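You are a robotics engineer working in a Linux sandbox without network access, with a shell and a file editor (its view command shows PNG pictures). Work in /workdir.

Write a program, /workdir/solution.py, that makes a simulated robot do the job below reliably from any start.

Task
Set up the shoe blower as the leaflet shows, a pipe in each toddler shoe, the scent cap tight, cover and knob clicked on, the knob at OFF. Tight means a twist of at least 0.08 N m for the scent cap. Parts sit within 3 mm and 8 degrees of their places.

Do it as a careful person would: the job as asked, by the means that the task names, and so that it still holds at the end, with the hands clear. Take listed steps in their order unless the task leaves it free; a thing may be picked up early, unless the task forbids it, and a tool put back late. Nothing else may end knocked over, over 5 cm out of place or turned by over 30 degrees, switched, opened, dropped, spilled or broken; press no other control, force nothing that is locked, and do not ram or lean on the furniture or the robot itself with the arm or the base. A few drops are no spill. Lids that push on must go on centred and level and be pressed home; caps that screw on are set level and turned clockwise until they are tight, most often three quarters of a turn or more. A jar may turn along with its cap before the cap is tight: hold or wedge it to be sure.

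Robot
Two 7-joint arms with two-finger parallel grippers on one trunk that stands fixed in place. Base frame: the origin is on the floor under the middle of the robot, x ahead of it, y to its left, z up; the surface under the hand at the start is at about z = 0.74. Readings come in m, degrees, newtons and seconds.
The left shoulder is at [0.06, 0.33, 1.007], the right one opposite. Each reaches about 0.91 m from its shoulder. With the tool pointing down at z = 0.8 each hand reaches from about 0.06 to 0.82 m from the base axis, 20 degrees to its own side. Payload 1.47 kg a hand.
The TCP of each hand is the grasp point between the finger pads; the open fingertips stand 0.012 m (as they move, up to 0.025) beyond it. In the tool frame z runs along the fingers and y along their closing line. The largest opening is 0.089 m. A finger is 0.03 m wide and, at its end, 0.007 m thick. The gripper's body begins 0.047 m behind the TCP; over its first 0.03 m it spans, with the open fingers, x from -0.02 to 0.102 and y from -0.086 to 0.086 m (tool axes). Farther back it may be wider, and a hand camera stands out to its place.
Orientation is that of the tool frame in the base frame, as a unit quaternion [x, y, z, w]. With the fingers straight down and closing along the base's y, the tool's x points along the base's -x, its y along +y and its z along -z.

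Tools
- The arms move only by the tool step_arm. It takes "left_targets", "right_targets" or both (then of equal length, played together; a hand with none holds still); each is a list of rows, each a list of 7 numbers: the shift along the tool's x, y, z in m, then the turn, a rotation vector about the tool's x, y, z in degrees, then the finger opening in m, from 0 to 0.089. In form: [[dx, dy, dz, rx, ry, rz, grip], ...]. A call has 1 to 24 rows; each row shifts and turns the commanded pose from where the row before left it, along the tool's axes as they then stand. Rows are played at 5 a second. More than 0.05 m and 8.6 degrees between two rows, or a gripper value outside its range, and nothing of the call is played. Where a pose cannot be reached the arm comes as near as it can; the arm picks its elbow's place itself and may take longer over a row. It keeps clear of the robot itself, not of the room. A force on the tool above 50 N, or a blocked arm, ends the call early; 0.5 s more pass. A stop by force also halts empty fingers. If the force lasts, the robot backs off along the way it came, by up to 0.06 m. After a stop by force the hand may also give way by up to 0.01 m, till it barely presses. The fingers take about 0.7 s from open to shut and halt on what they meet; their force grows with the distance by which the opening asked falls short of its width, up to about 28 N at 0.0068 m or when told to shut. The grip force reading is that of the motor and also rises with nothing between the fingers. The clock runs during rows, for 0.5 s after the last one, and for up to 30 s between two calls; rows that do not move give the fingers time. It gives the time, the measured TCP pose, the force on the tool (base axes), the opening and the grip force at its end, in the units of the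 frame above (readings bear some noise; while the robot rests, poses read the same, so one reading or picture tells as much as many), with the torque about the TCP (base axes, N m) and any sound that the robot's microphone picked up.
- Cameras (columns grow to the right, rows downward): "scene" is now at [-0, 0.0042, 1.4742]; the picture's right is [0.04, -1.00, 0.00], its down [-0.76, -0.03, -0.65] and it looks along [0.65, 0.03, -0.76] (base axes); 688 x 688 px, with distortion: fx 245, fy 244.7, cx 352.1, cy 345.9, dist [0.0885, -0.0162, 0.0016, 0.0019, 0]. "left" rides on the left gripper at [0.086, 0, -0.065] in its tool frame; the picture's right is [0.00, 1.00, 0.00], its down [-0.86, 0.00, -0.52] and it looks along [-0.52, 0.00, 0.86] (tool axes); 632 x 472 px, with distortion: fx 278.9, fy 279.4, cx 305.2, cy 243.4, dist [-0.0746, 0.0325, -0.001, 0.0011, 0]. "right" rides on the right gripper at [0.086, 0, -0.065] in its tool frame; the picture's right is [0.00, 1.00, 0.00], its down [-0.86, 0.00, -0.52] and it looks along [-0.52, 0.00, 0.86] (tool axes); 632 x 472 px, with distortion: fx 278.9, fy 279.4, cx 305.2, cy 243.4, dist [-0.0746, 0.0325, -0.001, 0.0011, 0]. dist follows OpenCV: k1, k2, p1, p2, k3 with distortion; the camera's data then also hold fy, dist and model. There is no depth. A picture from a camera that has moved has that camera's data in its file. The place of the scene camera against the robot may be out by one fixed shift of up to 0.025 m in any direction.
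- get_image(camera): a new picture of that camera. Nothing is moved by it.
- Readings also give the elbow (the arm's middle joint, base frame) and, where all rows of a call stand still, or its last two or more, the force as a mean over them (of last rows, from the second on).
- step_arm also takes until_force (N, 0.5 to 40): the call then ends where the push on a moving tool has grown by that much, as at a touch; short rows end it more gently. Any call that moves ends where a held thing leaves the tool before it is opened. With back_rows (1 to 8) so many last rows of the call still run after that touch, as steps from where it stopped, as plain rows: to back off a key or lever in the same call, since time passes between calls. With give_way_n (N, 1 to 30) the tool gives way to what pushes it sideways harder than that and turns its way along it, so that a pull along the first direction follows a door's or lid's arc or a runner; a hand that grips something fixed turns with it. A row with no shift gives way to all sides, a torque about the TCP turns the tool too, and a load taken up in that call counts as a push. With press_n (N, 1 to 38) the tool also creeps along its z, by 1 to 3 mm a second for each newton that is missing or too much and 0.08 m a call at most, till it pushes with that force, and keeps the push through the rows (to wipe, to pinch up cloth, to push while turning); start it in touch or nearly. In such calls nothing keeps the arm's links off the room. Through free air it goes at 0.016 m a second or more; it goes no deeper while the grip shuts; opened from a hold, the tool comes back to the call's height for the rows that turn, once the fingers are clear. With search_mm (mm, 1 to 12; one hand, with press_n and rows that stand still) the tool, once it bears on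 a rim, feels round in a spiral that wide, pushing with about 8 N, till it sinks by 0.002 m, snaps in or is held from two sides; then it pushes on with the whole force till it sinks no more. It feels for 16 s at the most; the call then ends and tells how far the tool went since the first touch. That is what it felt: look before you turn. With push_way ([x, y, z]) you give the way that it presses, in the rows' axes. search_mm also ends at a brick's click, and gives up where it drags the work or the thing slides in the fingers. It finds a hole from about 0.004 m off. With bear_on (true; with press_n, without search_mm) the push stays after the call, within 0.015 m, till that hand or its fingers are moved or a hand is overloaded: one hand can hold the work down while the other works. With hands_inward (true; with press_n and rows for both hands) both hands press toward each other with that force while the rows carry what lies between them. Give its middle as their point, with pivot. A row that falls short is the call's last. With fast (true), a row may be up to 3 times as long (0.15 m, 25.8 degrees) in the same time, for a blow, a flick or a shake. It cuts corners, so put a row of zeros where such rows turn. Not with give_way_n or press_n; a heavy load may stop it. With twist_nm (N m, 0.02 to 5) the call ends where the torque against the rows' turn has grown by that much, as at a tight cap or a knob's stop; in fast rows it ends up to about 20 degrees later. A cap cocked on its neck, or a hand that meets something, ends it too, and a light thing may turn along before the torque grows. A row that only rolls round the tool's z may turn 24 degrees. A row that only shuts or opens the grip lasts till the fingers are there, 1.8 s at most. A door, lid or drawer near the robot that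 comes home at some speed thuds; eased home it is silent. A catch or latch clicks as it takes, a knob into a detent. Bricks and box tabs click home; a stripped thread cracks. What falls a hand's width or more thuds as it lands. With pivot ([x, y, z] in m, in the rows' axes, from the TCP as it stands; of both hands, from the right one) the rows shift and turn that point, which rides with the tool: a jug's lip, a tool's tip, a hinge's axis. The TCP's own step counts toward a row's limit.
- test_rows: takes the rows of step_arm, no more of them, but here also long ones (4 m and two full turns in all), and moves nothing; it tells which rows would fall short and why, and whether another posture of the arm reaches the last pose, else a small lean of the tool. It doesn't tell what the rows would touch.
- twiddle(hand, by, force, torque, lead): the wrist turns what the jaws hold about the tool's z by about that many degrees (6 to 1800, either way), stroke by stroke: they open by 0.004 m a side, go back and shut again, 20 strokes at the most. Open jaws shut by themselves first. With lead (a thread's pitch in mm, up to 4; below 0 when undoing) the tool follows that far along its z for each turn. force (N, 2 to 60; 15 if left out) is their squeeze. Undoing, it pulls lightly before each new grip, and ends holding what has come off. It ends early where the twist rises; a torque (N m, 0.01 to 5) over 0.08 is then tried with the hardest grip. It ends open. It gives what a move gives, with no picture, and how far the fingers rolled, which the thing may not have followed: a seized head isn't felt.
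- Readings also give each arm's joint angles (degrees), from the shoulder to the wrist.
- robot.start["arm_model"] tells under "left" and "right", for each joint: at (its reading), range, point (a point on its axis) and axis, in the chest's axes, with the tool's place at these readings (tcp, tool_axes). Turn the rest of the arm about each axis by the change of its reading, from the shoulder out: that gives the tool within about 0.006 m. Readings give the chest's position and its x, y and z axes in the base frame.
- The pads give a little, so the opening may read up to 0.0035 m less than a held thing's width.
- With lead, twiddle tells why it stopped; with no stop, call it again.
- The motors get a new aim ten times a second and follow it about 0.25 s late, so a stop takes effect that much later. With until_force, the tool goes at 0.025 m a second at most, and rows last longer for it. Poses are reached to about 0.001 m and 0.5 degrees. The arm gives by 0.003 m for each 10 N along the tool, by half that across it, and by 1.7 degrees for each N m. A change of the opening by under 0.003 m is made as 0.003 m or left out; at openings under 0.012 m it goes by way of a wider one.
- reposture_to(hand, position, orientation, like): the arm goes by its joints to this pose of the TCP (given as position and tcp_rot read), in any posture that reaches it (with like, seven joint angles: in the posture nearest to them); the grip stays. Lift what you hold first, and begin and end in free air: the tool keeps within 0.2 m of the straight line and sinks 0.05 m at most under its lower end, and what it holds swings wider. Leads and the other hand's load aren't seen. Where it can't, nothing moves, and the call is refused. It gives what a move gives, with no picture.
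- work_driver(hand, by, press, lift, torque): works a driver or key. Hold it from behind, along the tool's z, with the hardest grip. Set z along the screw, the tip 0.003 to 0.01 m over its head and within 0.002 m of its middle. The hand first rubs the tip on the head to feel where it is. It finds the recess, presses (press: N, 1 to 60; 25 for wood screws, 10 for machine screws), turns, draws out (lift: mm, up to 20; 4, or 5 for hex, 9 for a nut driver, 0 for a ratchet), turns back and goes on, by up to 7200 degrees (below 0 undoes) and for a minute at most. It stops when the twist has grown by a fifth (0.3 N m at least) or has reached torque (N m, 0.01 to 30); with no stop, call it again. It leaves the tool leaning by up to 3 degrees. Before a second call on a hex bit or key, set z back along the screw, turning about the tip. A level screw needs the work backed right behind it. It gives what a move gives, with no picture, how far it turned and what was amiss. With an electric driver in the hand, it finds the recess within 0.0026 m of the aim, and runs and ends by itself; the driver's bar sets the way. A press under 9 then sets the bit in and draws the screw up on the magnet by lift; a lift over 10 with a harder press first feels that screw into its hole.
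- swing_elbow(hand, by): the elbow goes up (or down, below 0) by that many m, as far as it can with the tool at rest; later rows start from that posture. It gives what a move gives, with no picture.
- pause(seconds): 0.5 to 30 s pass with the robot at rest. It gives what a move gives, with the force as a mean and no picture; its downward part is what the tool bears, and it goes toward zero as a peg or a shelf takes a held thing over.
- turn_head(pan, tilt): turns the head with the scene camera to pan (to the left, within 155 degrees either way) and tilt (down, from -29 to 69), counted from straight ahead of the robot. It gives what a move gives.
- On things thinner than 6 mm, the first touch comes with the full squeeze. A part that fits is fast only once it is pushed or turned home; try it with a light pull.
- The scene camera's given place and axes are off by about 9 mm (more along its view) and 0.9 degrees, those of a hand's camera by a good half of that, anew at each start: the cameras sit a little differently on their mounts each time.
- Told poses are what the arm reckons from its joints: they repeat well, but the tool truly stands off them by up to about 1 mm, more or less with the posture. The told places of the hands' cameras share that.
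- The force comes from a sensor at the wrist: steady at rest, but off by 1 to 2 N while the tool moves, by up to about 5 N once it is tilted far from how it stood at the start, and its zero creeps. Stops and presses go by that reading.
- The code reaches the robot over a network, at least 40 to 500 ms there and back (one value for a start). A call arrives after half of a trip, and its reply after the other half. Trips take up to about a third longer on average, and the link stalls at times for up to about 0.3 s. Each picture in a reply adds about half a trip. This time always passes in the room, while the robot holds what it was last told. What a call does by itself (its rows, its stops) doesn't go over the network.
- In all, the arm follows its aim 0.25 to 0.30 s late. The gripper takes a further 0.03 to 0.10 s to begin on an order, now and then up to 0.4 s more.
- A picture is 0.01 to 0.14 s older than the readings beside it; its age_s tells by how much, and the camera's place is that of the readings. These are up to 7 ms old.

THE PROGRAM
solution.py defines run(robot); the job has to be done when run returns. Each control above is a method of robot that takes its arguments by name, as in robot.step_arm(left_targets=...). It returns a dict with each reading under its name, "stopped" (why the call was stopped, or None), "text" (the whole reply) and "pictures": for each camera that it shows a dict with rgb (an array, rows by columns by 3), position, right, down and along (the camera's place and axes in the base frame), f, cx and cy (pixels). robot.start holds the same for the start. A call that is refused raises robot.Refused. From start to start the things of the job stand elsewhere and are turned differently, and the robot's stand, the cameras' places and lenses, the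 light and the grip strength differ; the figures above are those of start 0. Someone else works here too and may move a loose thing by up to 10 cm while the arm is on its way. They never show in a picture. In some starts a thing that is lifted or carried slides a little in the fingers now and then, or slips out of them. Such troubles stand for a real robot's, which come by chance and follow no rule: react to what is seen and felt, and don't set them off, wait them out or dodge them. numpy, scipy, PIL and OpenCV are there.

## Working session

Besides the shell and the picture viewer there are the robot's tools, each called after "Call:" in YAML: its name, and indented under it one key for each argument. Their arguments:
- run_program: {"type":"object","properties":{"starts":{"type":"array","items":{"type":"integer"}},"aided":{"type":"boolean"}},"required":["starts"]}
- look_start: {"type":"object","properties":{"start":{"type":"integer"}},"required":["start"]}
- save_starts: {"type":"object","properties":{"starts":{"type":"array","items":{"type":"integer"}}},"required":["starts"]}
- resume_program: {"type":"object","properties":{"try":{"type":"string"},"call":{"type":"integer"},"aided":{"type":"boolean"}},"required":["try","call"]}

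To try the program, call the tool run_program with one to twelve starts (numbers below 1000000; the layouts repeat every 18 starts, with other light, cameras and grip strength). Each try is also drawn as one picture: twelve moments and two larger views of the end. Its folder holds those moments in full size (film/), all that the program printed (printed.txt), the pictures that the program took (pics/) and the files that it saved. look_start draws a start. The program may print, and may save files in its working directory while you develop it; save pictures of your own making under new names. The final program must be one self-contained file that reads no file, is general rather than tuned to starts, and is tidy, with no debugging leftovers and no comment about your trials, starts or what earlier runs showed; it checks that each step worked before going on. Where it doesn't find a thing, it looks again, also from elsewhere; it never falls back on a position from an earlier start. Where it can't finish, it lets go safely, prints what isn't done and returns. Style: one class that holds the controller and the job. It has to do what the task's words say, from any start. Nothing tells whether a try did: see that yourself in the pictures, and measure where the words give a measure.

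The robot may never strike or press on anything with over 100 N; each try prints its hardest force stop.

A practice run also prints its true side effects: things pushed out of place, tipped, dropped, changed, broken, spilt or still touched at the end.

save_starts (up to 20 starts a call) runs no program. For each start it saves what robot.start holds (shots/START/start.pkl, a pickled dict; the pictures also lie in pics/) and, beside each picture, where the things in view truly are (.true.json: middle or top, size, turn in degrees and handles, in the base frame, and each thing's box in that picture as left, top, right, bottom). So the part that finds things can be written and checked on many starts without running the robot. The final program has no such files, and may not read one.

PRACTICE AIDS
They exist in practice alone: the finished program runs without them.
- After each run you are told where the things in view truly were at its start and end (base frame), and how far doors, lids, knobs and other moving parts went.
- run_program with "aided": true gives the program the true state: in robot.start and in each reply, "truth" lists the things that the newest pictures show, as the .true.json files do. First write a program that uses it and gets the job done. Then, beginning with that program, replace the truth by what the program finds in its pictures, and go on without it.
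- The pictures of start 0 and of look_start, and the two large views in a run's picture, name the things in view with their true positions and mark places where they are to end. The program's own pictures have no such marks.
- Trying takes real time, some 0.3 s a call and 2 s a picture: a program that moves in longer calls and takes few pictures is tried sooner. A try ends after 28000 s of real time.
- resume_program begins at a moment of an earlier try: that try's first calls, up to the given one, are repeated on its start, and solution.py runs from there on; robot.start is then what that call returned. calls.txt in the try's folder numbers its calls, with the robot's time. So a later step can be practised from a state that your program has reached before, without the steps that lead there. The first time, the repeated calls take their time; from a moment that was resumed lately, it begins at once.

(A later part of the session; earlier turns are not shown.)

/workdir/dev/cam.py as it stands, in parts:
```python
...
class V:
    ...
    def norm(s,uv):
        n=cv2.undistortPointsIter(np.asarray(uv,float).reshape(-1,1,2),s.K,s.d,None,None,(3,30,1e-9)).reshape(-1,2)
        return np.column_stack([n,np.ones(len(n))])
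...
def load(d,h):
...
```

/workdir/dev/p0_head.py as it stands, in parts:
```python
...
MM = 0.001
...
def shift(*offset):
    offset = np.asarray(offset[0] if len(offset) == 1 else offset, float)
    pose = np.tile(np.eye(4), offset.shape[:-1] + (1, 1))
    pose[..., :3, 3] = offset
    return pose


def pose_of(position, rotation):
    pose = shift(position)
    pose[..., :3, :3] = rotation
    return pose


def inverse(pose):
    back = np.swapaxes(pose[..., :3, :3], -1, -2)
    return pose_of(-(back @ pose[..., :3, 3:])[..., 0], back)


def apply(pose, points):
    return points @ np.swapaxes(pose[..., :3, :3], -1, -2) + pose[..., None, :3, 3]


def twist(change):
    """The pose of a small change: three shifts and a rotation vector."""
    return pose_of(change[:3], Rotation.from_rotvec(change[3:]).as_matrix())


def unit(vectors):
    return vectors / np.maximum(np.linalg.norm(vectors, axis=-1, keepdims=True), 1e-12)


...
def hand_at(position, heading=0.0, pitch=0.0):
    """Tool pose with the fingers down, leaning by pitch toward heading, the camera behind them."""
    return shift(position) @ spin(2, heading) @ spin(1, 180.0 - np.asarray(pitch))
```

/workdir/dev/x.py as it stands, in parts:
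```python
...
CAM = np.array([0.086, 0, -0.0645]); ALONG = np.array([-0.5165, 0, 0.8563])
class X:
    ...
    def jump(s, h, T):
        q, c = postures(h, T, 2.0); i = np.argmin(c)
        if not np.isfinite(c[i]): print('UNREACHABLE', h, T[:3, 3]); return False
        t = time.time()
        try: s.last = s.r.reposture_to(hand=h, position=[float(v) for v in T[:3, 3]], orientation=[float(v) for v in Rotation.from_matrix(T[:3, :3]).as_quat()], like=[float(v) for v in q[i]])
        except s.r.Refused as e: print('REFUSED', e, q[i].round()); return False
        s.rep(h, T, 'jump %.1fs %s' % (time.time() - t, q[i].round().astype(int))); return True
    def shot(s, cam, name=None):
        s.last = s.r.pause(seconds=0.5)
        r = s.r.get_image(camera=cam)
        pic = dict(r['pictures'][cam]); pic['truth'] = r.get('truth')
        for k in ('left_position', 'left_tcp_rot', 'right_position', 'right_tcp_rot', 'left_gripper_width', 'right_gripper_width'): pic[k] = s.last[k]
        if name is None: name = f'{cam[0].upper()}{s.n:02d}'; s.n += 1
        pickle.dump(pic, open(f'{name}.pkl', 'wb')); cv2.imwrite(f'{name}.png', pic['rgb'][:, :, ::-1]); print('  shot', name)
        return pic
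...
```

View /workdir/v/a.png

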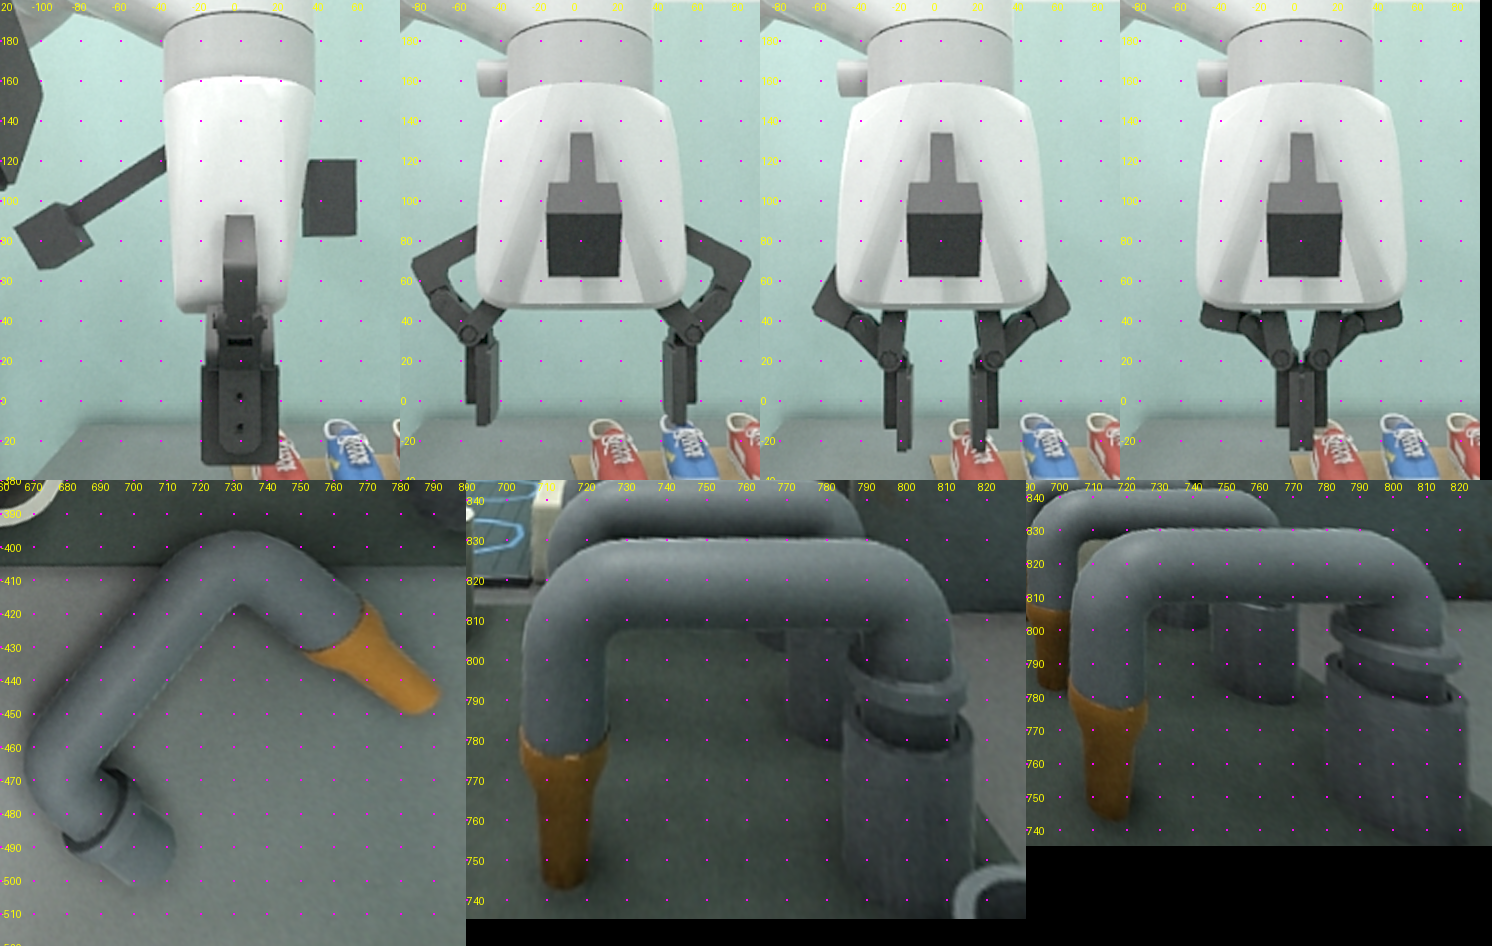

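```bash
cd /workdir
cd dev && cat > p2_mesh.py <<'EOF'

# ---------------------------------------------------------------- shapes (given in mm, kept in m)

PAINTS = ("any", "cream", "black", "grey", "orange", "lime", "green", "red", "blue", "pink", "sky", "mat", "tray", "card")
ANY, CREAM, BLACK, GREY, ORANGE, LIME, GREEN, RED, BLUE, PINK, SKY, MAT, TRAY, CARD = range(len(PAINTS))


def spread_along(starts, ends, spacing):
    """Evenly spaced points on many segments, with the segment that each belongs to."""
    counts = np.ceil(np.linalg.norm(ends - starts, axis=1) / spacing - 1e-6).astype(int)
    owner = np.repeat(np.arange(len(counts)), counts)
    share = (np.arange(len(owner)) - np.repeat(np.cumsum(counts) - counts, counts) + 0.5) / counts[owner]
    return starts[owner] + share[:, None] * (ends - starts)[owner], owner


def loft(rings, paints, spacing=3 * MM):
    """A surface through closed rings: triangles, samples of its edges and samples of its skin."""
    rings = np.asarray(rings, float) * MM
    ahead = np.roll(rings, -1, 1)
    a, b, c, d = rings[:-1], ahead[:-1], ahead[1:], rings[1:]
    normals = unit(np.cross(c - a, d - b) * 1e6)
    paints = np.asarray(paints)
    paints = np.broadcast_to(paints[:, None] if paints.ndim == 1 else paints, a.shape[:2])
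    padded, painted = np.concatenate([normals[:1], normals, normals[-1:]]), np.pad(paints, ((1, 1), (0, 0)))
    border = np.zeros(rings.shape[:2], bool)
    border[[0, -1]] = True

    def both(around, lengthwise):
        return np.concatenate([x.reshape((-1,) + x.shape[2:]) for x in (around, lengthwise)])

    starts, ends = both(rings, d), both(ahead, a)
    sides = np.stack([both(padded[1:], normals), both(padded[:-1], np.roll(normals, 1, 1))], 1)
    coats = np.stack([both(painted[1:], paints), both(painted[:-1], np.roll(paints, 1, 1))], 1)
    sharp = (np.sum(sides[:, 0] * sides[:, 1], 1) < 0.75) | (coats[:, 0] != coats[:, 1]) | both(border, np.zeros(paints.shape, bool))
    points, edge = spread_along(starts, ends, spacing)
    length = np.linalg.norm(ends - starts, axis=1)[edge] / np.bincount(edge)[edge]

    triangles = np.concatenate([np.stack(t, 2).reshape(-1, 3, 3) for t in ((a, b, c), (a, c, d))])
    area = np.linalg.norm(np.cross(triangles[:, 1] - triangles[:, 0], triangles[:, 2] - triangles[:, 0]), axis=1) / 2
    count = int(np.ceil(area.sum() / spacing ** 2))
    face = np.searchsorted(np.cumsum(area), (np.arange(count) + 0.5) / count * area.sum())
    u, v = np.sqrt((np.arange(count) * 0.7548777 + 0.5) % 1), (np.arange(count) * 0.5698403 + 0.5) % 1
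    skin = np.einsum("kn,nkj->nj", [1 - u, u * (1 - v), u * v], triangles[face])
    quad = face % paints.size
    return Record(triangles=triangles[area > 1e-10], points=points, tangents=unit(ends - starts)[edge], sides=sides[edge],
                  coats=coats[edge], sharp=sharp[edge], length=length,
                  skin=skin, normals=normals.reshape(-1, 3)[quad], paints=paints.ravel()[quad])


def joined(*meshes):
    return Record(**{key: np.concatenate([vars(mesh)[key] for mesh in meshes]) for key in vars(meshes[0])})


def circle(radius, z=0.0, at=(0.0, 0.0), corners=28):
    angle = np.arange(corners) * 2 * np.pi / corners
    return np.column_stack([at[0] + radius * np.cos(angle), at[1] + radius * np.sin(angle), np.full(corners, z)])


def oblong(half_x, half_y, z, at=(0.0, 0.0)):
    return [[at[0] + i * half_x, at[1] + j * half_y, z] for i, j in ((1, -1), (1, 1), (-1, 1), (-1, -1))]


def lathe(profile, paints, at=(0.0, 0.0)):
    return loft([circle(radius, z, at) for radius, z in profile], paints)


def casing(profile, paints, at=(0.0, 0.0), spacing=3 * MM):
    return loft([oblong(half_x, half_y, z, at) for half_x, half_y, z in profile], paints, spacing)


def block(low, high, paint=ANY, spacing=3 * MM):
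    (x, y, _), at = np.abs(np.subtract(high, low)) / 2, np.add(high, low) / 2
    return casing([(0, 0, low[2]), (x, y, low[2]), (x, y, high[2]), (0, 0, high[2])], paint, at, spacing)


def stroke(corners, z, width, paint):
    """A printed closed line."""
    corners = np.asarray(corners, float)
    normal = unit(np.roll(corners, -1, 0) - corners) @ [[0, -1], [1, 0]]
    before = np.roll(normal, 1, 0)
    mitre = (normal + before) / (1 + np.sum(normal * before, 1))[:, None] * width / 2
    return loft([np.column_stack([corners + side * mitre, np.full(len(corners), z)]) for side in (1, -1)], paint)

EOF
cat > p3_vision.py <<'EOF'

# ---------------------------------------------------------------- pictures

def make_view(picture):
    """An undistorted picture with the told place of its camera."""
    lens = np.array([[picture["f"], 0, picture["cx"]], [0, picture.get("fy", picture["f"]), picture["cy"]], [0, 0, 1.0]])
    height, width = picture["rgb"].shape[:2]
    u, v = cv2.initUndistortRectifyMap(lens, np.array(picture.get("dist", np.zeros(5)), float), None, lens,
                                       (width, height), cv2.CV_32FC1)
    rgb = cv2.remap(np.asarray(picture["rgb"], np.float32), u, v, cv2.INTER_CUBIC, borderMode=cv2.BORDER_REPLICATE)
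    axes = Rotation.from_matrix(np.column_stack([picture["right"], picture["down"], picture["along"]])).as_matrix()
    told = pose_of(picture["position"], axes)
    valid = (u > 2) & (u < width - 3) & (v > 2) & (v < height - 3)
    valid[:3] = valid[-3:] = valid[:, :3] = valid[:, -3:] = False
    return Record(rgb=cv2.GaussianBlur(np.clip(rgb, 0, 255), (0, 0), 0.7), valid=valid, told=told, pose=told,
                  focal=lens[[0, 1], [0, 1]], centre=lens[:2, 2])


def project(view, points):
    local = (points - view.pose[:3, 3]) @ view.pose[:3, :3]
    return local[..., :2] / np.maximum(local[..., 2:], 1e-3) * view.focal + view.centre, local[..., 2]


def lookup(image, pixels):
    """Nearest values of an image; pixels outside it take the border's."""
    column = np.clip(np.rint(pixels[..., 0]), 0, image.shape[1] - 1).astype(np.intp)
    return image[np.clip(np.rint(pixels[..., 1]), 0, image.shape[0] - 1).astype(np.intp), column]


def hidden(view, points, triangles, margin=0.8 * MM):
    """Which points lie behind any of the triangles."""
    pixels, depth = project(view, points)
    corners, far = project(view, triangles)
    low, high = corners.min(1), corners.max(1)
    edge1, edge2 = corners[:, 1] - corners[:, 0], corners[:, 2] - corners[:, 0]
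    area = edge1[:, 0] * edge2[:, 1] - edge1[:, 1] * edge2[:, 0]
    near = np.flatnonzero((far.min(1) > 5 * MM) & (area < -1e-6) & (high > pixels.min(0, initial=1e9)).all(1)
                          & (low < pixels.max(0, initial=-1e9)).all(1))
    u, v = pixels[:, :1], pixels[:, 1:]
    i, j = np.nonzero((u >= low[near, 0]) & (u <= high[near, 0]) & (v >= low[near, 1]) & (v <= high[near, 1]))
    j = near[j]
    offset = pixels[i] - corners[j, 0]
    s = (offset[:, 0] * edge2[j, 1] - offset[:, 1] * edge2[j, 0]) / area[j]
    t = (offset[:, 1] * edge1[j, 0] - offset[:, 0] * edge1[j, 1]) / area[j]
    nearness = (1 - s - t) / far[j, 0] + s / far[j, 1] + t / far[j, 2]
    covered = (s >= 0) & (t >= 0) & (s + t <= 1) & (nearness * (depth[i] - margin) > 1)
    return np.bincount(i[covered], minlength=len(points)) > 0


def outline(view, mesh, pose, screens=()):
    """The visible edge samples of a mesh: pixels, directions across them and the paints on both sides."""
    eye = apply(inverse(pose), view.pose[None, :3, 3])
    facing = np.einsum("nsj,nj->ns", mesh.sides, eye - mesh.points) > 0
    index = np.flatnonzero((facing[:, 0] != facing[:, 1]) | (facing[:, 0] & mesh.sharp))
    points = apply(pose, mesh.points[index])
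    pixels, depth = project(view, points)
    keep = lookup(view.valid, pixels) & (depth > 0.03)
    keep[keep] = ~hidden(view, points[keep], np.concatenate([apply(pose, mesh.triangles), *screens]))
    index, points, pixels = index[keep], points[keep], pixels[keep]
    along = (project(view, points + 1e-4 * mesh.tangents[index] @ pose[:3, :3].T)[0] - pixels) / 1e-4
    return Record(local=mesh.points[index], points=points, pixels=pixels, across=unit(along) @ [[0, -1], [1, 0]],
                  coats=np.where(facing[index], mesh.coats[index], ANY),
                  weight=np.minimum(np.linalg.norm(along, axis=1) * mesh.length[index], 6.0))


def colour_steps(view, line, reach):
    """The strongest steps in colour across each edge sample: their offsets in pixels and their credit."""
    offsets = np.arange(-reach - 3, reach + 3.1)
    grid = line.pixels[:, None] + offsets[:, None] * line.across[:, None]
    sideways = (line.across @ [[0, -1], [1, 0]])[:, None]
    strip = sum(cv2.remap(view.rgb, (grid + k * sideways).astype(np.float32), None, cv2.INTER_LINEAR,
                          borderMode=cv2.BORDER_REPLICATE) for k in (-1.3, 0, 1.3)) / 3
    slope = np.linalg.norm(strip[:, 2:] - strip[:, :-2], axis=2) / 2
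    before, middle, after = slope[:, 1:-3], slope[:, 2:-2], slope[:, 3:-1]
    place = offsets[3:-3] + np.clip((before - after) / np.minimum(before + after - 2 * middle, -1e-6) / 2, -0.5, 0.5)
    credit = (middle >= before) * (middle > after) * middle ** 2 / (middle ** 2 + 3.5 ** 2)
    if hasattr(view, "likeness"):
        likeness = paint_likeness(strip / view.white)
        rows = np.arange(len(strip))
        credit *= ((0.15 + 0.85 * likeness[rows, 5:-1, line.coats[:, 0]]) * (0.15 + 0.85 * likeness[rows, 1:-5, line.coats[:, 1]]))
    best = np.argsort(-credit, axis=1)[:, :4]
    return np.take_along_axis(place, best, 1), np.take_along_axis(credit, best, 1)


def pull(places, credit, moved, blur):
    """Where the steps near each sample draw it to, and how firmly."""
    share = credit * np.exp(-0.5 * ((places - moved[:, None]) / blur) ** 2)
    total = share.sum(1)
    return (share * places).sum(1) / (total + 1e-9), total / (total + 0.25)


def motion_across(view, line, pivot):
    """Pixels that the samples move across their edges for a shift and a turn about the pivot."""
    local = (line.points - view.pose[:3, 3]) @ view.pose[:3, :3]
    lateral = line.across * view.focal / local[:, 2:]
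    push = np.column_stack([lateral, -np.sum(lateral * local[:, :2], 1) / local[:, 2]]) @ view.pose[:3, :3].T
    return np.column_stack([push, np.cross(line.points - pivot, push)])


def fit(mesh, pose, sights, slack, blurs=(4.0, 2.0, 1.0)):
    """Moves a mesh until its edges lie on the pictures' edges.

    sights are (view, screens) pairs; slack is the doubt in the first pose, along and about its own axes.
    """
    first, middle = pose, mesh.skin.mean(0, keepdims=True)
    stiffness = np.diag(1 / np.square(slack))
    for blur in blurs:
        pivot = apply(pose, middle)[0]
        axes = np.kron(np.eye(2), pose[:3, :3])
        lines = [(view, outline(view, mesh, pose, screens)) for view, screens in sights]
        lines = [(view, line) for view, line in lines if len(line.weight)]
        if not lines:
            break
        motion = np.concatenate([motion_across(view, line, pivot) for view, line in lines]) @ axes
        weight = np.concatenate([line.weight for _, line in lines]) / (6 * blur ** 2)
        places, credit = map(np.concatenate, zip(*[colour_steps(view, line, int(2.5 * blur) + 1) for view, line in lines]))
        drift = np.r_[(pivot - apply(first, middle)[0]) @ pose[:3, :3], Rotation.from_matrix(first[:3, :3].T @ pose[:3, :3]).as_rotvec()]
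        change = np.zeros(6)
        for narrowing in (1.0, 1.0, 0.8, 0.8, 0.6, 0.6):
            aim, firm = pull(places, credit, motion @ change, blur * narrowing)
            weighted = motion.T * (weight * firm)
            change = np.linalg.solve(weighted @ motion + stiffness, weighted @ aim - stiffness @ drift)
        pose = pose @ shift(middle[0]) @ twist(change) @ shift(-middle[0])
    return pose

EOF
cat > dv.py <<'EOF'
import pickle, glob, os, time, sys
exec(''.join(open('/workdir/dev/'+f).read() for f in ['p0_head.py','p1_kin.py','p2_mesh.py','p3_vision.py']))
np.set_printoptions(precision=2, suppress=True, linewidth=170)
from PIL import Image, ImageDraw
def views(d,h,cal=True):
    fs=sorted(glob.glob(f'/workdir/runs/{d}/{h}[0-9]*.pkl')); out=[]
    c=np.load(f'/workdir/runs/{d}/cal_{h}.npy') if cal else np.zeros(6+6*len(fs))
    for k,f in enumerate(fs):
        p=pickle.load(open(f,'rb')); v=make_view(p); v.pose=v.told@twist(c[:6]+c[6+6*k:12+6*k]); v.name=f[-7:-4]; v.mount=c[:6]
        v.hand='left' if h=='L' else 'right'; v.opening=p[v.hand+'_gripper_width']; v.tool=v.told@inverse(CAMERA); out.append(v)
    return out
CAMERA=pose_of([0.086,0,-0.0645],np.array([[0,-0.8563,-0.5165],[1,0,0],[0,-0.5165,0.8563]]))
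def overlay(v,items,zoom=None,size=380,pad=12,gain=1.0,screens=()):
    lines=[outline(v,m,T,screens) for m,T in items]; px=np.concatenate([l.pixels for l in lines])
    if len(px)==0: return Image.new('RGB',(size,size))
    lo=px.min(0)-pad; hi=px.max(0)+pad; c=(lo+hi)/2; z=zoom or size/max(hi-lo); o=c-size/2/z
    im=cv2.warpAffine(v.rgb,np.array([[z,0,-o[0]*z],[0,z,-o[1]*z]]),(size,size),flags=cv2.INTER_CUBIC)
    im=(255*(np.clip(im,0,255)/255)**(1/gain)).astype(np.uint8)
    for p in (px-o)*z: cv2.circle(im,(int(round(p[0]*16)),int(round(p[1]*16))),12,(255,0,255),-1,cv2.LINE_AA,4)
    im=Image.fromarray(im[::-1,::-1]); ImageDraw.Draw(im).text((2,2),getattr(v,'name',''),fill=(255,255,0)); return im
def row(ims,out='/workdir/v/a.png',cols=4):
    rows=[ims[i:i+cols] for i in range(0,len(ims),cols)]
    W=Image.new('RGB',(max(sum(i.width for i in r) for r in rows),sum(max(i.height for i in r) for r in rows))); y=0
    for r in rows:
        x=0
        for i in r: W.paste(i,(x,y)); x+=i.width
        y+=max(i.height for i in r)
    W.save(out)
def shapefit(build,p0,items,free=None,blurs=(3,2,1.2,1,1),sd=3.0):
    """build(p)->mesh in world (pose included in p). items: list of (view,screens). Gauss-Newton on nearest samples."""
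    p=np.array(p0,float); free=list(range(len(p))) if free is None else free
    for blur in blurs:
        m,T=build(p); L=[(v,outline(v,m,T,s)) for v,s in items]; L=[(v,l) for v,l in L if len(l.weight)]
        tree=cKDTree(m.points); J=[]
        idx=[tree.query(l.local)[1] for v,l in L]
        for k in free:
            for e in (1e-3,-1e-3,1e-5,-1e-5):
                q=p.copy(); q[k]+=e; m2,T2=build(q)
                if len(m2.points)==len(m.points): break
            J.append(np.concatenate([np.sum((project(v,apply(T2,m2.points[i]))[0]-l.pixels)*l.across,1)/e for (v,l),i in zip(L,idx)]))
        J=np.array(J).T; w=np.concatenate([l.weight for v,l in L])/(6*blur**2)
        pl,cr=map(np.concatenate,zip(*[colour_steps(v,l,int(2.5*blur)+1) for v,l in L]))
        ch=np.zeros(len(free)); S=np.eye(len(free))/sd**2
        for n in (1,1,.8,.8,.6,.6):
            aim,firm=pull(pl,cr,J@ch,blur*n); W=J.T*(w*firm); ch=np.linalg.solve(W@J+S,W@aim-S@(p-p0)[free])
        p[free]+=ch
    print('  firm %.2f rms %.2f'%(np.average(firm,weights=w),np.sqrt(np.average((aim-J@ch)**2,weights=w*firm))),p)
    return p
def fingers(w,grow=0.0):
    h=w*500; e=25.3-55+np.sqrt(55**2-(h-8.5)**2); out=[]
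    for s in (1,-1):
        for x,y0,y1,z0,z1 in ((15,0,6.5,0,42),(10,6.5,13,12,42),(15,-2,20,36,56),(15,0,52,48,75)):
            out.append(block((-x-grow,s*(h+y0-grow),e-z1-grow),(x+grow,s*(h+y1+grow),e-z0+grow),BLACK))
    return joined(*out)
def scr(v): return [apply(v.tool,fingers(v.opening,1.5).triangles)]
EOF
cat > f1.py <<'EOF'
from dv import *
L=views('004_start3','L'); R=views('004_start3','R')
I=[(v,scr(v)) for v in [L[i] for i in (0,1,2,3,4,5,7,8,9,10,11,12,14)]]
def outl(p):
    x0,y0,z,w,a,b=p[:6]; xs=p[6:13]; hw=np.r_[0,p[13:18],0]
    pts=[(xs[i],hw[i]) for i in range(7)]+[(xs[i],-hw[i]) for i in range(5,0,-1)]
    return joined(*[stroke(np.array(pts)+[0,y],0,w,PINK) for y in (a,b,-b,-a)]),shift(np.array([657,y0,z])*MM)
p=shapefit(outl,[657,168,746,4,150,55,-36,-40,-60,-101,-149,-187,-200,17,26,26,33.5,27.5],I,free=list(range(1,18)))
def spig(p):
    x,y,z,a,b,r,h,c,d=p
    return joined(*[lathe([(r,0),(r,h-d),(r-c,h),(0,h)],BLACK,(0,k)) for k in (a,b,-b,-a)]),shift(np.array([x,y,z])*MM)
ps=shapefit(spig,[657,168,786,150,55,11,20,2,3],I)
def neck(p):
    x,y,z,r,h,ri=p
    return lathe([(r,0),(r,h),(ri,h),(ri,0)],BLACK),shift(np.array([x,y,z])*MM)
pn=shapefit(neck,[717,150,786,16,26,12.7],I)
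def slot(p):
    x,y,z,a,b,h,t=p
    return casing([(a,b,0),(a,b,h),(a-t,b-t,h),(a-t,b-t,0)],BLACK),shift(np.array([x,y,z])*MM)
pf=shapefit(slot,[717,293,786,10.5,44,22,3],I)
def shaft(p):
    x,y,z,r,h=p
    return lathe([(r,0),(r,h),(0,h)],GREY),shift(np.array([x,y,z])*MM)
pk=shapefit(shaft,[717,33,786,3,12],I,free=[0,1,3,4])
def body(p):
    x,y,a,b,h,c,mx,my=p
    return joined(casing([(a,b,0),(a,b,h-c),(a-c*.3,b-c*.3,h-c*.3),(a-c,b-c,h),(0,0,h)],CREAM)),shift(np.array([x,y,740])*MM)
pb=shapefit(body,[687,168,55,200,46,3,0,0],I,free=[0,1,2,3])
row([overlay(L[i],[f(q)],gain=1.5,screens=scr(L[i])) for f,q,ii in ((neck,pn,(8,10)),(slot,pf,(4,5)),(shaft,pk,(8,10)),(body,pb,(5,)),(spig,ps,(4,))) for i in ii])
EOF
time python3 f1.py
```

```text
  firm 0.75 rms 0.37 [ 657.    168.39  746.92    4.13  150.04   55.11  -35.98  -39.66  -60.05 -100.73 -148.67 -185.57 -199.52   16.74   26.04   26.     33.63   27.31]
  firm 0.66 rms 0.47 [662.25 168.66 785.93 149.96  54.92  10.8   19.75   1.28   2.14]
  firm 0.46 rms 0.56 [723.84 148.89 785.98  16.08  24.28  14.64]
  firm 0.33 rms 0.49 [710.16 293.59 788.94   6.58  43.66  24.57   0.15]
  firm 0.75 rms 0.36 [721.51  27.53 786.     0.01  12.  ]
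  firm 0.35 rms 0.59 [690.2  164.3   57.31 204.27  46.     3.     0.     0.  ]
real	0m1.871s
user	0m2.210s
sys	0m0.173s
```

View /workdir/v/a.png

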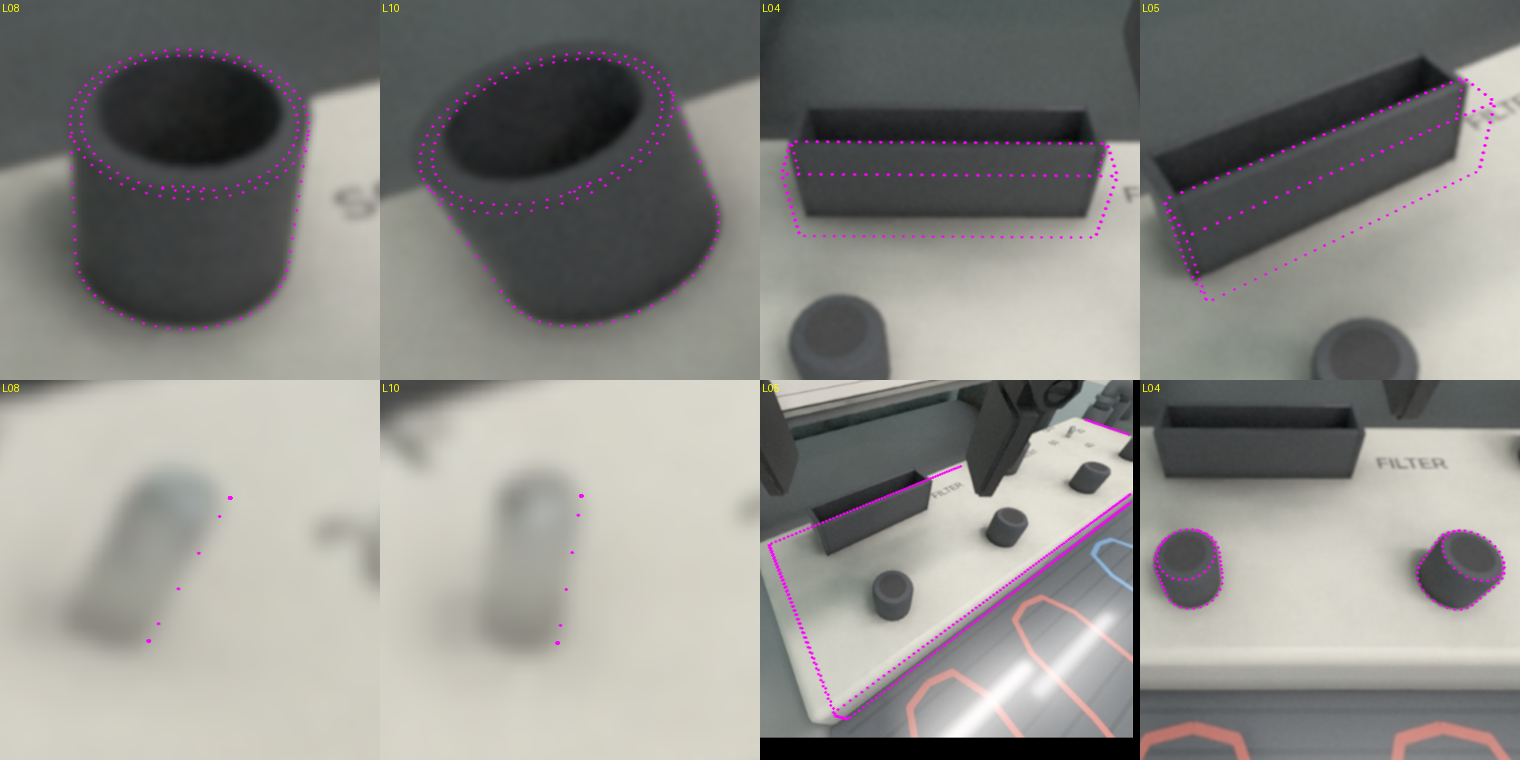

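```bash
cd /workdir/dev && sed -i 's/\[717,150,786,16,26,12.7\]/[724,148.6,786,16,25,12.7]/; s/\[717,293,786,10.5,44,22,3\]/[724,293.6,786,10,43.5,24,2.3]/; s/\[717,33,786,3,12\]/[724,33.5,786,3,14]/; s/\[687,168,55,200,46,3,0,0\]/[692,168.5,58,204,46,3,0,0]/; s/\[657,168,786,150,55,11,20,2,3\]/[662,168.6,786,150,55,10.8,20,2,3]/' f1.py && cat >> f1.py <<'EOF'
L0=views('005_start0','L'); R0=views('005_start0','R')
print('start0')
I0=[(v,scr(v)) for v in [L0[i] for i in (0,1,2,3,7,8)]]
shapefit(outl,p+np.r_[50,-100,np.zeros(16)],I0,free=list(range(1,18)))
shapefit(spig,ps+np.r_[50,-100,np.zeros(7)],I0); shapefit(neck,pn+np.r_[50,-100,np.zeros(4)],I0); shapefit(slot,pf+np.r_[50,-100,np.zeros(5)],I0)
I1=[(v,scr(v)) for v in [R0[i] for i in (0,1,11)]]
shapefit(spig,ps+np.r_[50,-100,np.zeros(7)],I1,free=[0,1,2]); pk0=shapefit(shaft,pk+np.r_[50,-100,0,0,0],I1,free=[0,1,3,4])
ims=[overlay(L[i],[f(q)],gain=1.5,screens=scr(L[i]),size=300) for f,q,ii in ((neck,pn,(8,)),(slot,pf,(4,5)),(shaft,pk,(8,10))) for i in ii]
ims+=[overlay(R0[11],[shaft(pk0)],size=300)]
I=[(v,scr(v)) for v in [R[i] for i in (0,1,2,3,4,6,7,8,9,11,12,13,15)]]
def riser(p):
    x,y,z,r,h,ri=p
    return lathe([(ri,0),(r,0),(r,h),(ri,h),(ri,0)],CREAM),shift(np.array([x,y,z])*MM)
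pr=shapefit(riser,[603,-221,748,15,50,11.3],I[:8]); 
def knob(p):
    x,y,z,r,h,r2=p
    return lathe([(0,0),(r,0),(r2,h),(0,h)],RED),shift(np.array([x,y,z])*MM)
pq=shapefit(knob,[540,-165,748,15,16,14],I,free=[0,1,3,4,5],blurs=(6,4,3,2,1,1))
def filt(p):
    x,y,z,a,b,h=p
    return casing([(0,0,0),(a,b,0),(a,b,h),(0,0,h)],BLUE),shift(np.array([x,y,z])*MM)
pt=shapefit(filt,[543,-242,748,7,40,45],I,free=[0,1,3,4,5])
ims+=[overlay(R[i],[f(q)],gain=1.5,screens=scr(R[i]),size=300) for f,q,ii in ((riser,pr,(8,)),(knob,pq,(9,12,15)),(filt,pt,(11,))) for i in ii]
c=Image.open('../runs/004_start3/R12.png').rotate(180).crop((270,75,350,155)).resize((300,300),Image.BICUBIC); ims.append(c)
row(ims,cols=6)
EOF
python3 f1.py
```

```text
  firm 0.75 rms 0.37 [ 657.    168.39  746.92    4.13  150.04   55.11  -35.98  -39.66  -60.05 -100.73 -148.67 -185.57 -199.52   16.74   26.04   26.     33.63   27.31]
  firm 0.66 rms 0.47 [662.25 168.66 785.93 149.96  54.92  10.8   19.75   1.28   2.14]
  firm 0.66 rms 0.40 [724.12 148.89 786.08  16.36  26.01  12.46]
  firm 0.63 rms 0.42 [721.81 293.6  785.     7.39  43.9   30.51  -0.1 ]
  firm 0.67 rms 0.40 [726.4   30.73 786.     0.01  13.99]
  firm 0.48 rms 0.53 [692.75 169.16  59.87 209.1   46.     3.     0.     0.  ]
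start0
  firm 0.47 rms 0.46 [ 707.     67.81  745.53    0.    149.99   55.03  -33.57  -33.67  -54.32  -95.11 -148.6  -184.86 -200.3    23.51   24.34   30.85   29.62   28.57]
  firm 0.67 rms 0.46 [712.26  68.02 784.74 150.17  55.08  10.86  19.83   1.18   2.47]
  firm 0.70 rms 0.32 [774.42  48.09 784.94  16.44  25.86  12.54]
  firm 0.61 rms 0.47 [773.8  193.33 780.95   7.71  43.97  31.71   0.04]
  firm 0.61 rms 0.55 [711.79  66.77 785.77 149.96  54.92  10.8   19.75   1.28   2.14]
  firm 0.66 rms 0.59 [772.42 -70.23 786.     0.    13.99]
  firm 0.69 rms 0.43 [ 603.73 -220.51  748.58   15.21   48.56   11.35]
  firm 0.65 rms 0.48 [ 543.5  -161.28  748.     16.06   18.78   14.78]
  firm 0.58 rms 0.59 [ 543.45 -241.39  748.      6.84   39.59   43.7 ]
```

View /workdir/v/a.png

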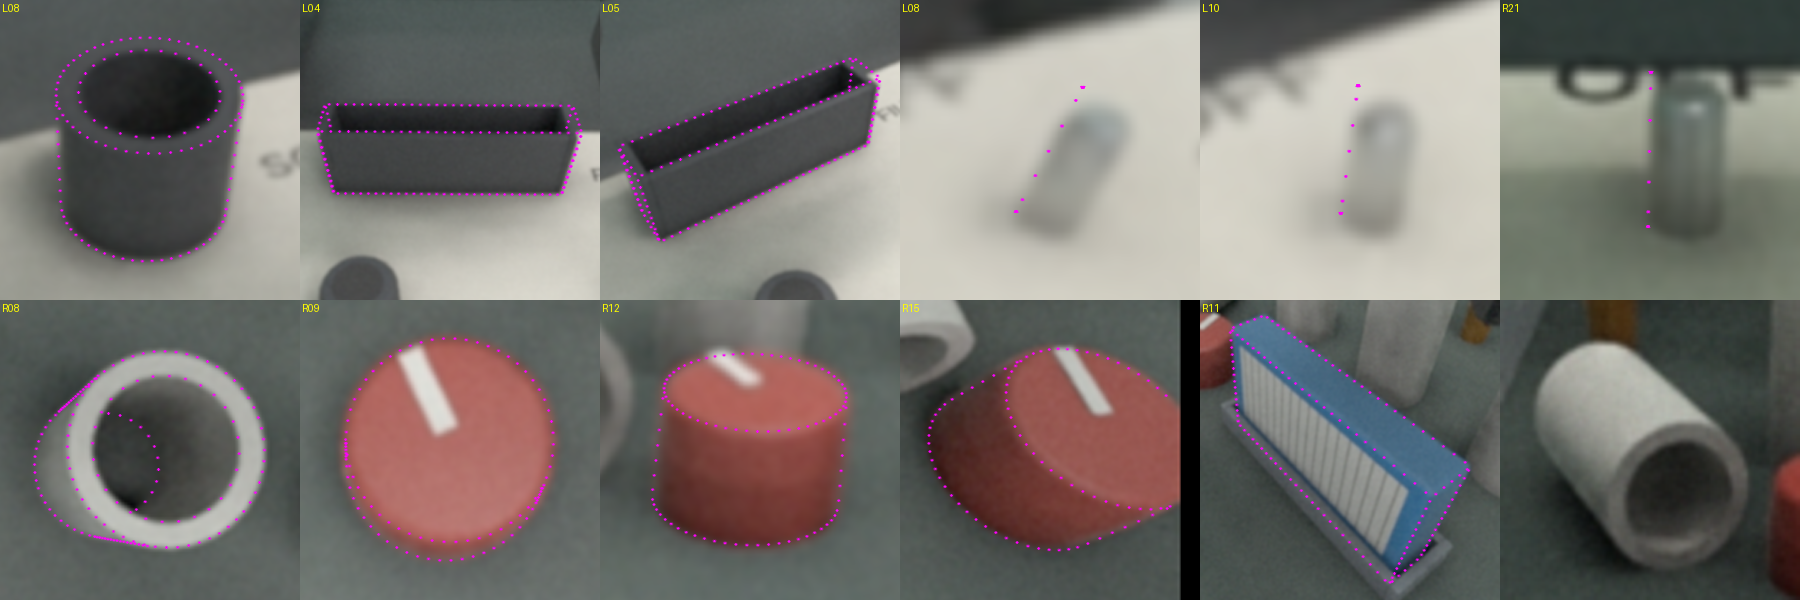

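```bash
cd /workdir
cd dev && cat > e4.py <<'EOF'
def cam_at(x, y, h, heading, pitch=0):
    T = hand_at([0, 0, 0], heading, pitch); T[:3, 3] = np.array([x, y, 0.74 + h]) - T[:3, :3] @ CAM; return T
def run(robot):
    sys.stdout = open('log.txt', 'w', buffering=1)
    x = X(robot)
    t = [k for k in robot.start['truth'] if k['name'] == 'riser tube' and k['yaw'] == -90]
    ox = t[0]['centre'][0] + 0.059
    f = [k for k in robot.start['truth'] if k['name'] == 'air pipe' and k['yaw'] == -90]
    oy = [y for y in (0.068, 0.118, 0.168) if all(min(abs(k['centre'][1] - (y - 0.273 - 0.058 * i)) for i in range(4)) < 0.002 for k in f)][0]
    print('origin', ox, oy)
    x.jump('left', hand_at([0.42, 0.36, 1.02], 35))
    for a in [(-0.33, -0.34, 0.32, -20), (-0.12, -0.17, 0.28, -85), (-0.06, -0.56, 0.29, 80), (-0.21, -0.16, 0.25, 55, 12)]:
        if x.jump('right', cam_at(ox + a[0], oy + a[1], *a[2:])): x.shot('right')
    x.jump('right', hand_at([0.42, -0.36, 1.02], 45))
    for a in [(-0.21, 0.02, 0.25, 0, 12), (-0.31, 0.22, 0.32, 35), (-0.06, 0.17, 0.29, 85), (-0.10, 0.44, 0.32, -65)]:
        if x.jump('left', cam_at(ox + a[0], oy + a[1], *a[2:])): x.shot('left')
    x.jump('left', hand_at([0.40, 0.42, 1.02], -45))
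    x.shot('scene')
EOF
cat p0_head.py p1_kin.py x.py e4.py > ../solution.py
cat > m3.py <<'EOF'
from cam import *
from m2 import grid,row
L=load('../runs/004_start3','L')
def fr(x,y,z,yaw):
    c,s=np.cos(np.radians(yaw)),np.sin(np.radians(yaw)); return np.array([x,y,z]),np.array([c,s,0]),np.array([-s,c,0])
o,ex,ey=fr(.595,.525,.748,-87); o2,ex2,ey2=fr(.364,.543,.740,-38); Z=np.array([0,0,1.])
row([grid(L[14],o+Z*.01,ex,ey,-.095,.095,-.04,.045,.0003),grid(L[14],o+Z*.05,ex,ey,-.095,.095,-.04,.045,.0003),
     grid(L[18],o2,ex2,Z,-.095,.095,-.025,.08,.0003),grid(L[18],o2-ey2*.022,ex2,Z,-.095,.095,-.025,.08,.0003)],cols=2)
EOF
python3 m3.py
```

```text
(no output)
```

Call:
run_program:
  starts: [1,2,7,11]
  aided: true

```text
start 1: the program ran to its end; ended at 53 s after 29 calls; force stops 0; side effects: none; picture: runs/006_start1/film.png
truly, at the start (base frame, m): riser tube middle [0.603, -0.205, 0.773], turned -90.0 degrees; air pipe middle [0.709, -0.205, 0.789], turned -90.0 degrees; riser tube middle [0.603, -0.263, 0.773], turned -90.0 degrees; air pipe middle [0.709, -0.263, 0.789], turned -90.0 degrees; riser tube middle [0.598, -0.334, 0.773], turned -160.0 degrees; air pipe middle [0.709, -0.321, 0.789], turned -90.0 degrees; riser tube middle [0.582, -0.383, 0.773], turned 172.0 degrees; air pipe middle [0.709, -0.379, 0.789], turned -90.0 degrees; air filter middle [0.543, -0.342, 0.77], turned -90.0 degrees; scent cartridge middle [0.507, -0.325, 0.769], turned -98.0 degrees; red toddler shoe middle [0.463, 0.403, 0.778], turned 27.0 degrees; red toddler shoe middle [0.697, 0.47, 0.778], turned 89.0 degrees; blue toddler shoe middle [0.594, 0.412, 0.778], turned -94.0 degrees; blue toddler shoe middle [0.816, 0.467, 0.778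], turned 59.0 degrees; filter cover middle [0.436, -0.341, 0.76], turned 58.0 degrees; scent cap middle [0.444, -0.231, 0.762], turned -153.0 degrees
truly, at the end (base frame, m): riser tube middle [0.603, -0.205, 0.773], turned -90.0 degrees; air pipe middle [0.709, -0.205, 0.789], turned -90.0 degrees; riser tube middle [0.603, -0.263, 0.773], turned -90.0 degrees; air pipe middle [0.709, -0.263, 0.789], turned -90.0 degrees; riser tube middle [0.598, -0.334, 0.773], turned -160.0 degrees; air pipe middle [0.709, -0.321, 0.789], turned -90.0 degrees; riser tube middle [0.582, -0.383, 0.773], turned 172.0 degrees; air pipe middle [0.709, -0.379, 0.789], turned -90.0 degrees; air filter middle [0.543, -0.342, 0.77], turned -90.0 degrees; scent cartridge middle [0.507, -0.325, 0.769], turned -98.0 degrees; red toddler shoe middle [0.463, 0.403, 0.778], turned 27.0 degrees; red toddler shoe middle [0.697, 0.47, 0.778], turned 89.0 degrees; blue toddler shoe middle [0.594, 0.412, 0.778], turned -94.0 degrees; blue toddler shoe middle [0.816, 0.467, 0.778], turned 59.0 degrees; filter cover middle [0.436, -0.341, 0.76], turned 58.0 degrees; scent cap middle [0.444, -0.231, 0.762], turned -153.0 degrees

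start 2: the program ran to its end; ended at 52 s after 29 calls; force stops 0; side effects: none; picture: runs/006_start2/film.png
truly, at the start (base frame, m): riser tube middle [0.581, -0.184, 0.773], turned -171.0 degrees; air pipe middle [0.709, -0.205, 0.789], turned -90.0 degrees; riser tube middle [0.603, -0.263, 0.773], turned -90.0 degrees; air pipe middle [0.709, -0.263, 0.789], turned -90.0 degrees; riser tube middle [0.603, -0.321, 0.773], turned -90.0 degrees; air pipe middle [0.709, -0.321, 0.789], turned -90.0 degrees; riser tube middle [0.603, -0.379, 0.773], turned -90.0 degrees; air pipe middle [0.666, -0.464, 0.753], turned -85.0 degrees; air filter middle [0.543, -0.342, 0.77], turned -90.0 degrees; scent cartridge middle [0.522, -0.176, 0.769], turned -122.0 degrees; red toddler shoe middle [0.445, 0.408, 0.778], turned 2.0 degrees; red toddler shoe middle [0.664, 0.418, 0.778], turned 89.0 degrees; blue toddler shoe middle [0.585, 0.41, 0.778], turned -93.0 degrees; blue toddler shoe middle [0.796, 0.415, 0.778], turned 88.0 degrees; filter cover middle [0.318, -0.359, 0.754], turned 34.0 degrees; scent cap middle [0.46, -0.27, 0.763], turned 180.0 degrees
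truly, at the end (base frame, m): riser tube middle [0.581, -0.184, 0.773], turned -171.0 degrees; air pipe middle [0.709, -0.205, 0.789], turned -90.0 degrees; riser tube middle [0.603, -0.263, 0.773], turned -90.0 degrees; air pipe middle [0.709, -0.263, 0.789], turned -90.0 degrees; riser tube middle [0.603, -0.321, 0.773], turned -90.0 degrees; air pipe middle [0.709, -0.321, 0.789], turned -90.0 degrees; riser tube middle [0.603, -0.379, 0.773], turned -90.0 degrees; air pipe middle [0.666, -0.464, 0.753], turned -85.0 degrees; air filter middle [0.543, -0.342, 0.77], turned -90.0 degrees; scent cartridge middle [0.522, -0.176, 0.769], turned -122.0 degrees; red toddler shoe middle [0.445, 0.408, 0.778], turned 2.0 degrees; red toddler shoe middle [0.664, 0.418, 0.778], turned 89.0 degrees; blue toddler shoe middle [0.585, 0.41, 0.778], turned -93.0 degrees; blue toddler shoe middle [0.796, 0.415, 0.778], turned 88.0 degrees; filter cover middle [0.318, -0.359, 0.754], turned 34.0 degrees; scent cap middle [0.46, -0.27, 0.763], turned 180.0 degrees

start 7: the program ran to its end; ended at 56 s after 29 calls; force stops 0; side effects: none; picture: runs/006_start7/film.png
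truly, at the start (base frame, m): riser tube middle [0.593, -0.155, 0.773], turned 127.0 degrees; air pipe middle [0.769, -0.134, 0.771], turned 94.0 degrees; riser tube middle [0.603, -0.213, 0.773], turned -90.0 degrees; air pipe middle [0.709, -0.213, 0.789], turned -90.0 degrees; riser tube middle [0.603, -0.271, 0.773], turned -90.0 degrees; air pipe middle [0.709, -0.271, 0.789], turned -90.0 degrees; riser tube middle [0.584, -0.318, 0.773], turned -166.0 degrees; air pipe middle [0.762, -0.327, 0.771], turned 107.0 degrees; air filter middle [0.543, -0.292, 0.77], turned -90.0 degrees; scent cartridge middle [0.51, -0.105, 0.755], turned -128.0 degrees; red toddler shoe middle [0.464, 0.428, 0.778], turned -85.0 degrees; red toddler shoe middle [0.672, 0.495, 0.778], turned -93.0 degrees; blue toddler shoe middle [0.585, 0.46, 0.778], turned -93.0 degrees; blue toddler shoe middle [0.79, 0.422, 0.778], turned -129.0 degrees; filter cover middle [0.48, -0.292, 0.762], turned -90.0 degrees; scent cap middle [0.441, -0.196, 0.761], turned -58.0 degrees
truly, at the end (base frame, m): riser tube middle [0.593, -0.155, 0.773], turned 127.0 degrees; air pipe middle [0.769, -0.134, 0.771], turned 94.0 degrees; riser tube middle [0.603, -0.213, 0.773], turned -90.0 degrees; air pipe middle [0.709, -0.213, 0.789], turned -90.0 degrees; riser tube middle [0.603, -0.271, 0.773], turned -90.0 degrees; air pipe middle [0.709, -0.271, 0.789], turned -90.0 degrees; riser tube middle [0.584, -0.318, 0.773], turned -166.0 degrees; air pipe middle [0.762, -0.327, 0.771], turned 107.0 degrees; air filter middle [0.543, -0.292, 0.77], turned -90.0 degrees; scent cartridge middle [0.51, -0.105, 0.755], turned -128.0 degrees; red toddler shoe middle [0.464, 0.428, 0.778], turned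 -85.0 degrees; red toddler shoe middle [0.672, 0.495, 0.778], turned -93.0 degrees; blue toddler shoe middle [0.585, 0.46, 0.778], turned -93.0 degrees; blue toddler shoe middle [0.79, 0.422, 0.778], turned -129.0 degrees; filter cover middle [0.48, -0.292, 0.762], turned -90.0 degrees; scent cap middle [0.441, -0.196, 0.761], turned -58.0 degrees

start 11: the program ran to its end; ended at 59 s after 29 calls; force stops 0; side effects: none; picture: runs/006_start11/film.png
truly, at the start (base frame, m): riser tube middle [0.653, -0.205, 0.773], turned -90.0 degrees; air pipe middle [0.759, -0.205, 0.789], turned -90.0 degrees; riser tube middle [0.653, -0.263, 0.773], turned -90.0 degrees; air pipe middle [0.759, -0.263, 0.789], turned -90.0 degrees; riser tube middle [0.653, -0.33, 0.773], turned 107.0 degrees; air pipe middle [0.759, -0.321, 0.789], turned -90.0 degrees; riser tube middle [0.653, -0.379, 0.773], turned -90.0 degrees; air pipe middle [0.804, -0.394, 0.767], turned 130.0 degrees; air filter middle [0.593, -0.342, 0.77], turned -90.0 degrees; scent cartridge middle [0.57, -0.178, 0.769], turned 18.0 degrees; red toddler shoe middle [0.519, 0.386, 0.778], turned 134.0 degrees; red toddler shoe middle [0.731, 0.426, 0.778], turned -90.0 degrees; blue toddler shoe middle [0.641, 0.431, 0.778], turned -91.0 degrees; blue toddler shoe middle [0.821, 0.436, 0.778], turned -83.0 degrees; filter cover middle [0.53, -0.342, 0.762], turned -90.0 degrees; scent cap middle [0.483, -0.221, 0.759], turned 122.0 degrees
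truly, at the end (base frame, m): riser tube middle [0.653, -0.205, 0.773], turned -90.0 degrees; air pipe middle [0.759, -0.205, 0.789], turned -90.0 degrees; riser tube middle [0.653, -0.263, 0.773], turned -90.0 degrees; air pipe middle [0.759, -0.263, 0.789], turned -90.0 degrees; riser tube middle [0.653, -0.33, 0.773], turned 107.0 degrees; air pipe middle [0.759, -0.321, 0.789], turned -90.0 degrees; riser tube middle [0.653, -0.379, 0.773], turned -90.0 degrees; air pipe middle [0.804, -0.394, 0.767], turned 130.0 degrees; air filter middle [0.593, -0.342, 0.77], turned -90.0 degrees; scent cartridge middle [0.57, -0.178, 0.769], turned 18.0 degrees; red toddler shoe middle [0.519, 0.386, 0.778], turned 134.0 degrees; red toddler shoe middle [0.731, 0.426, 0.778], turned -90.0 degrees; blue toddler shoe middle [0.641, 0.431, 0.778], turned -91.0 degrees; blue toddler shoe middle [0.821, 0.436, 0.778], turned -83.0 degrees; filter cover middle [0.53, -0.342, 0.762], turned -90.0 degrees; scent cap middle [0.483, -0.221, 0.759], turned 122.0 degrees
```

```bash
cd /workdir; ls -d runs/*; grep -c shot runs/*/log.txt; grep -h "UNREACH\|REFUS" runs/*/log.txt
```

```text
runs/002_start1
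runs/003_start0
runs/004_start3
runs/005_start0
runs/006_start1
runs/006_start11
runs/006_start2
runs/006_start7
runs/006_start1/log.txt:9
runs/006_start11/log.txt:9
runs/006_start2/log.txt:9
runs/006_start7/log.txt:9
```

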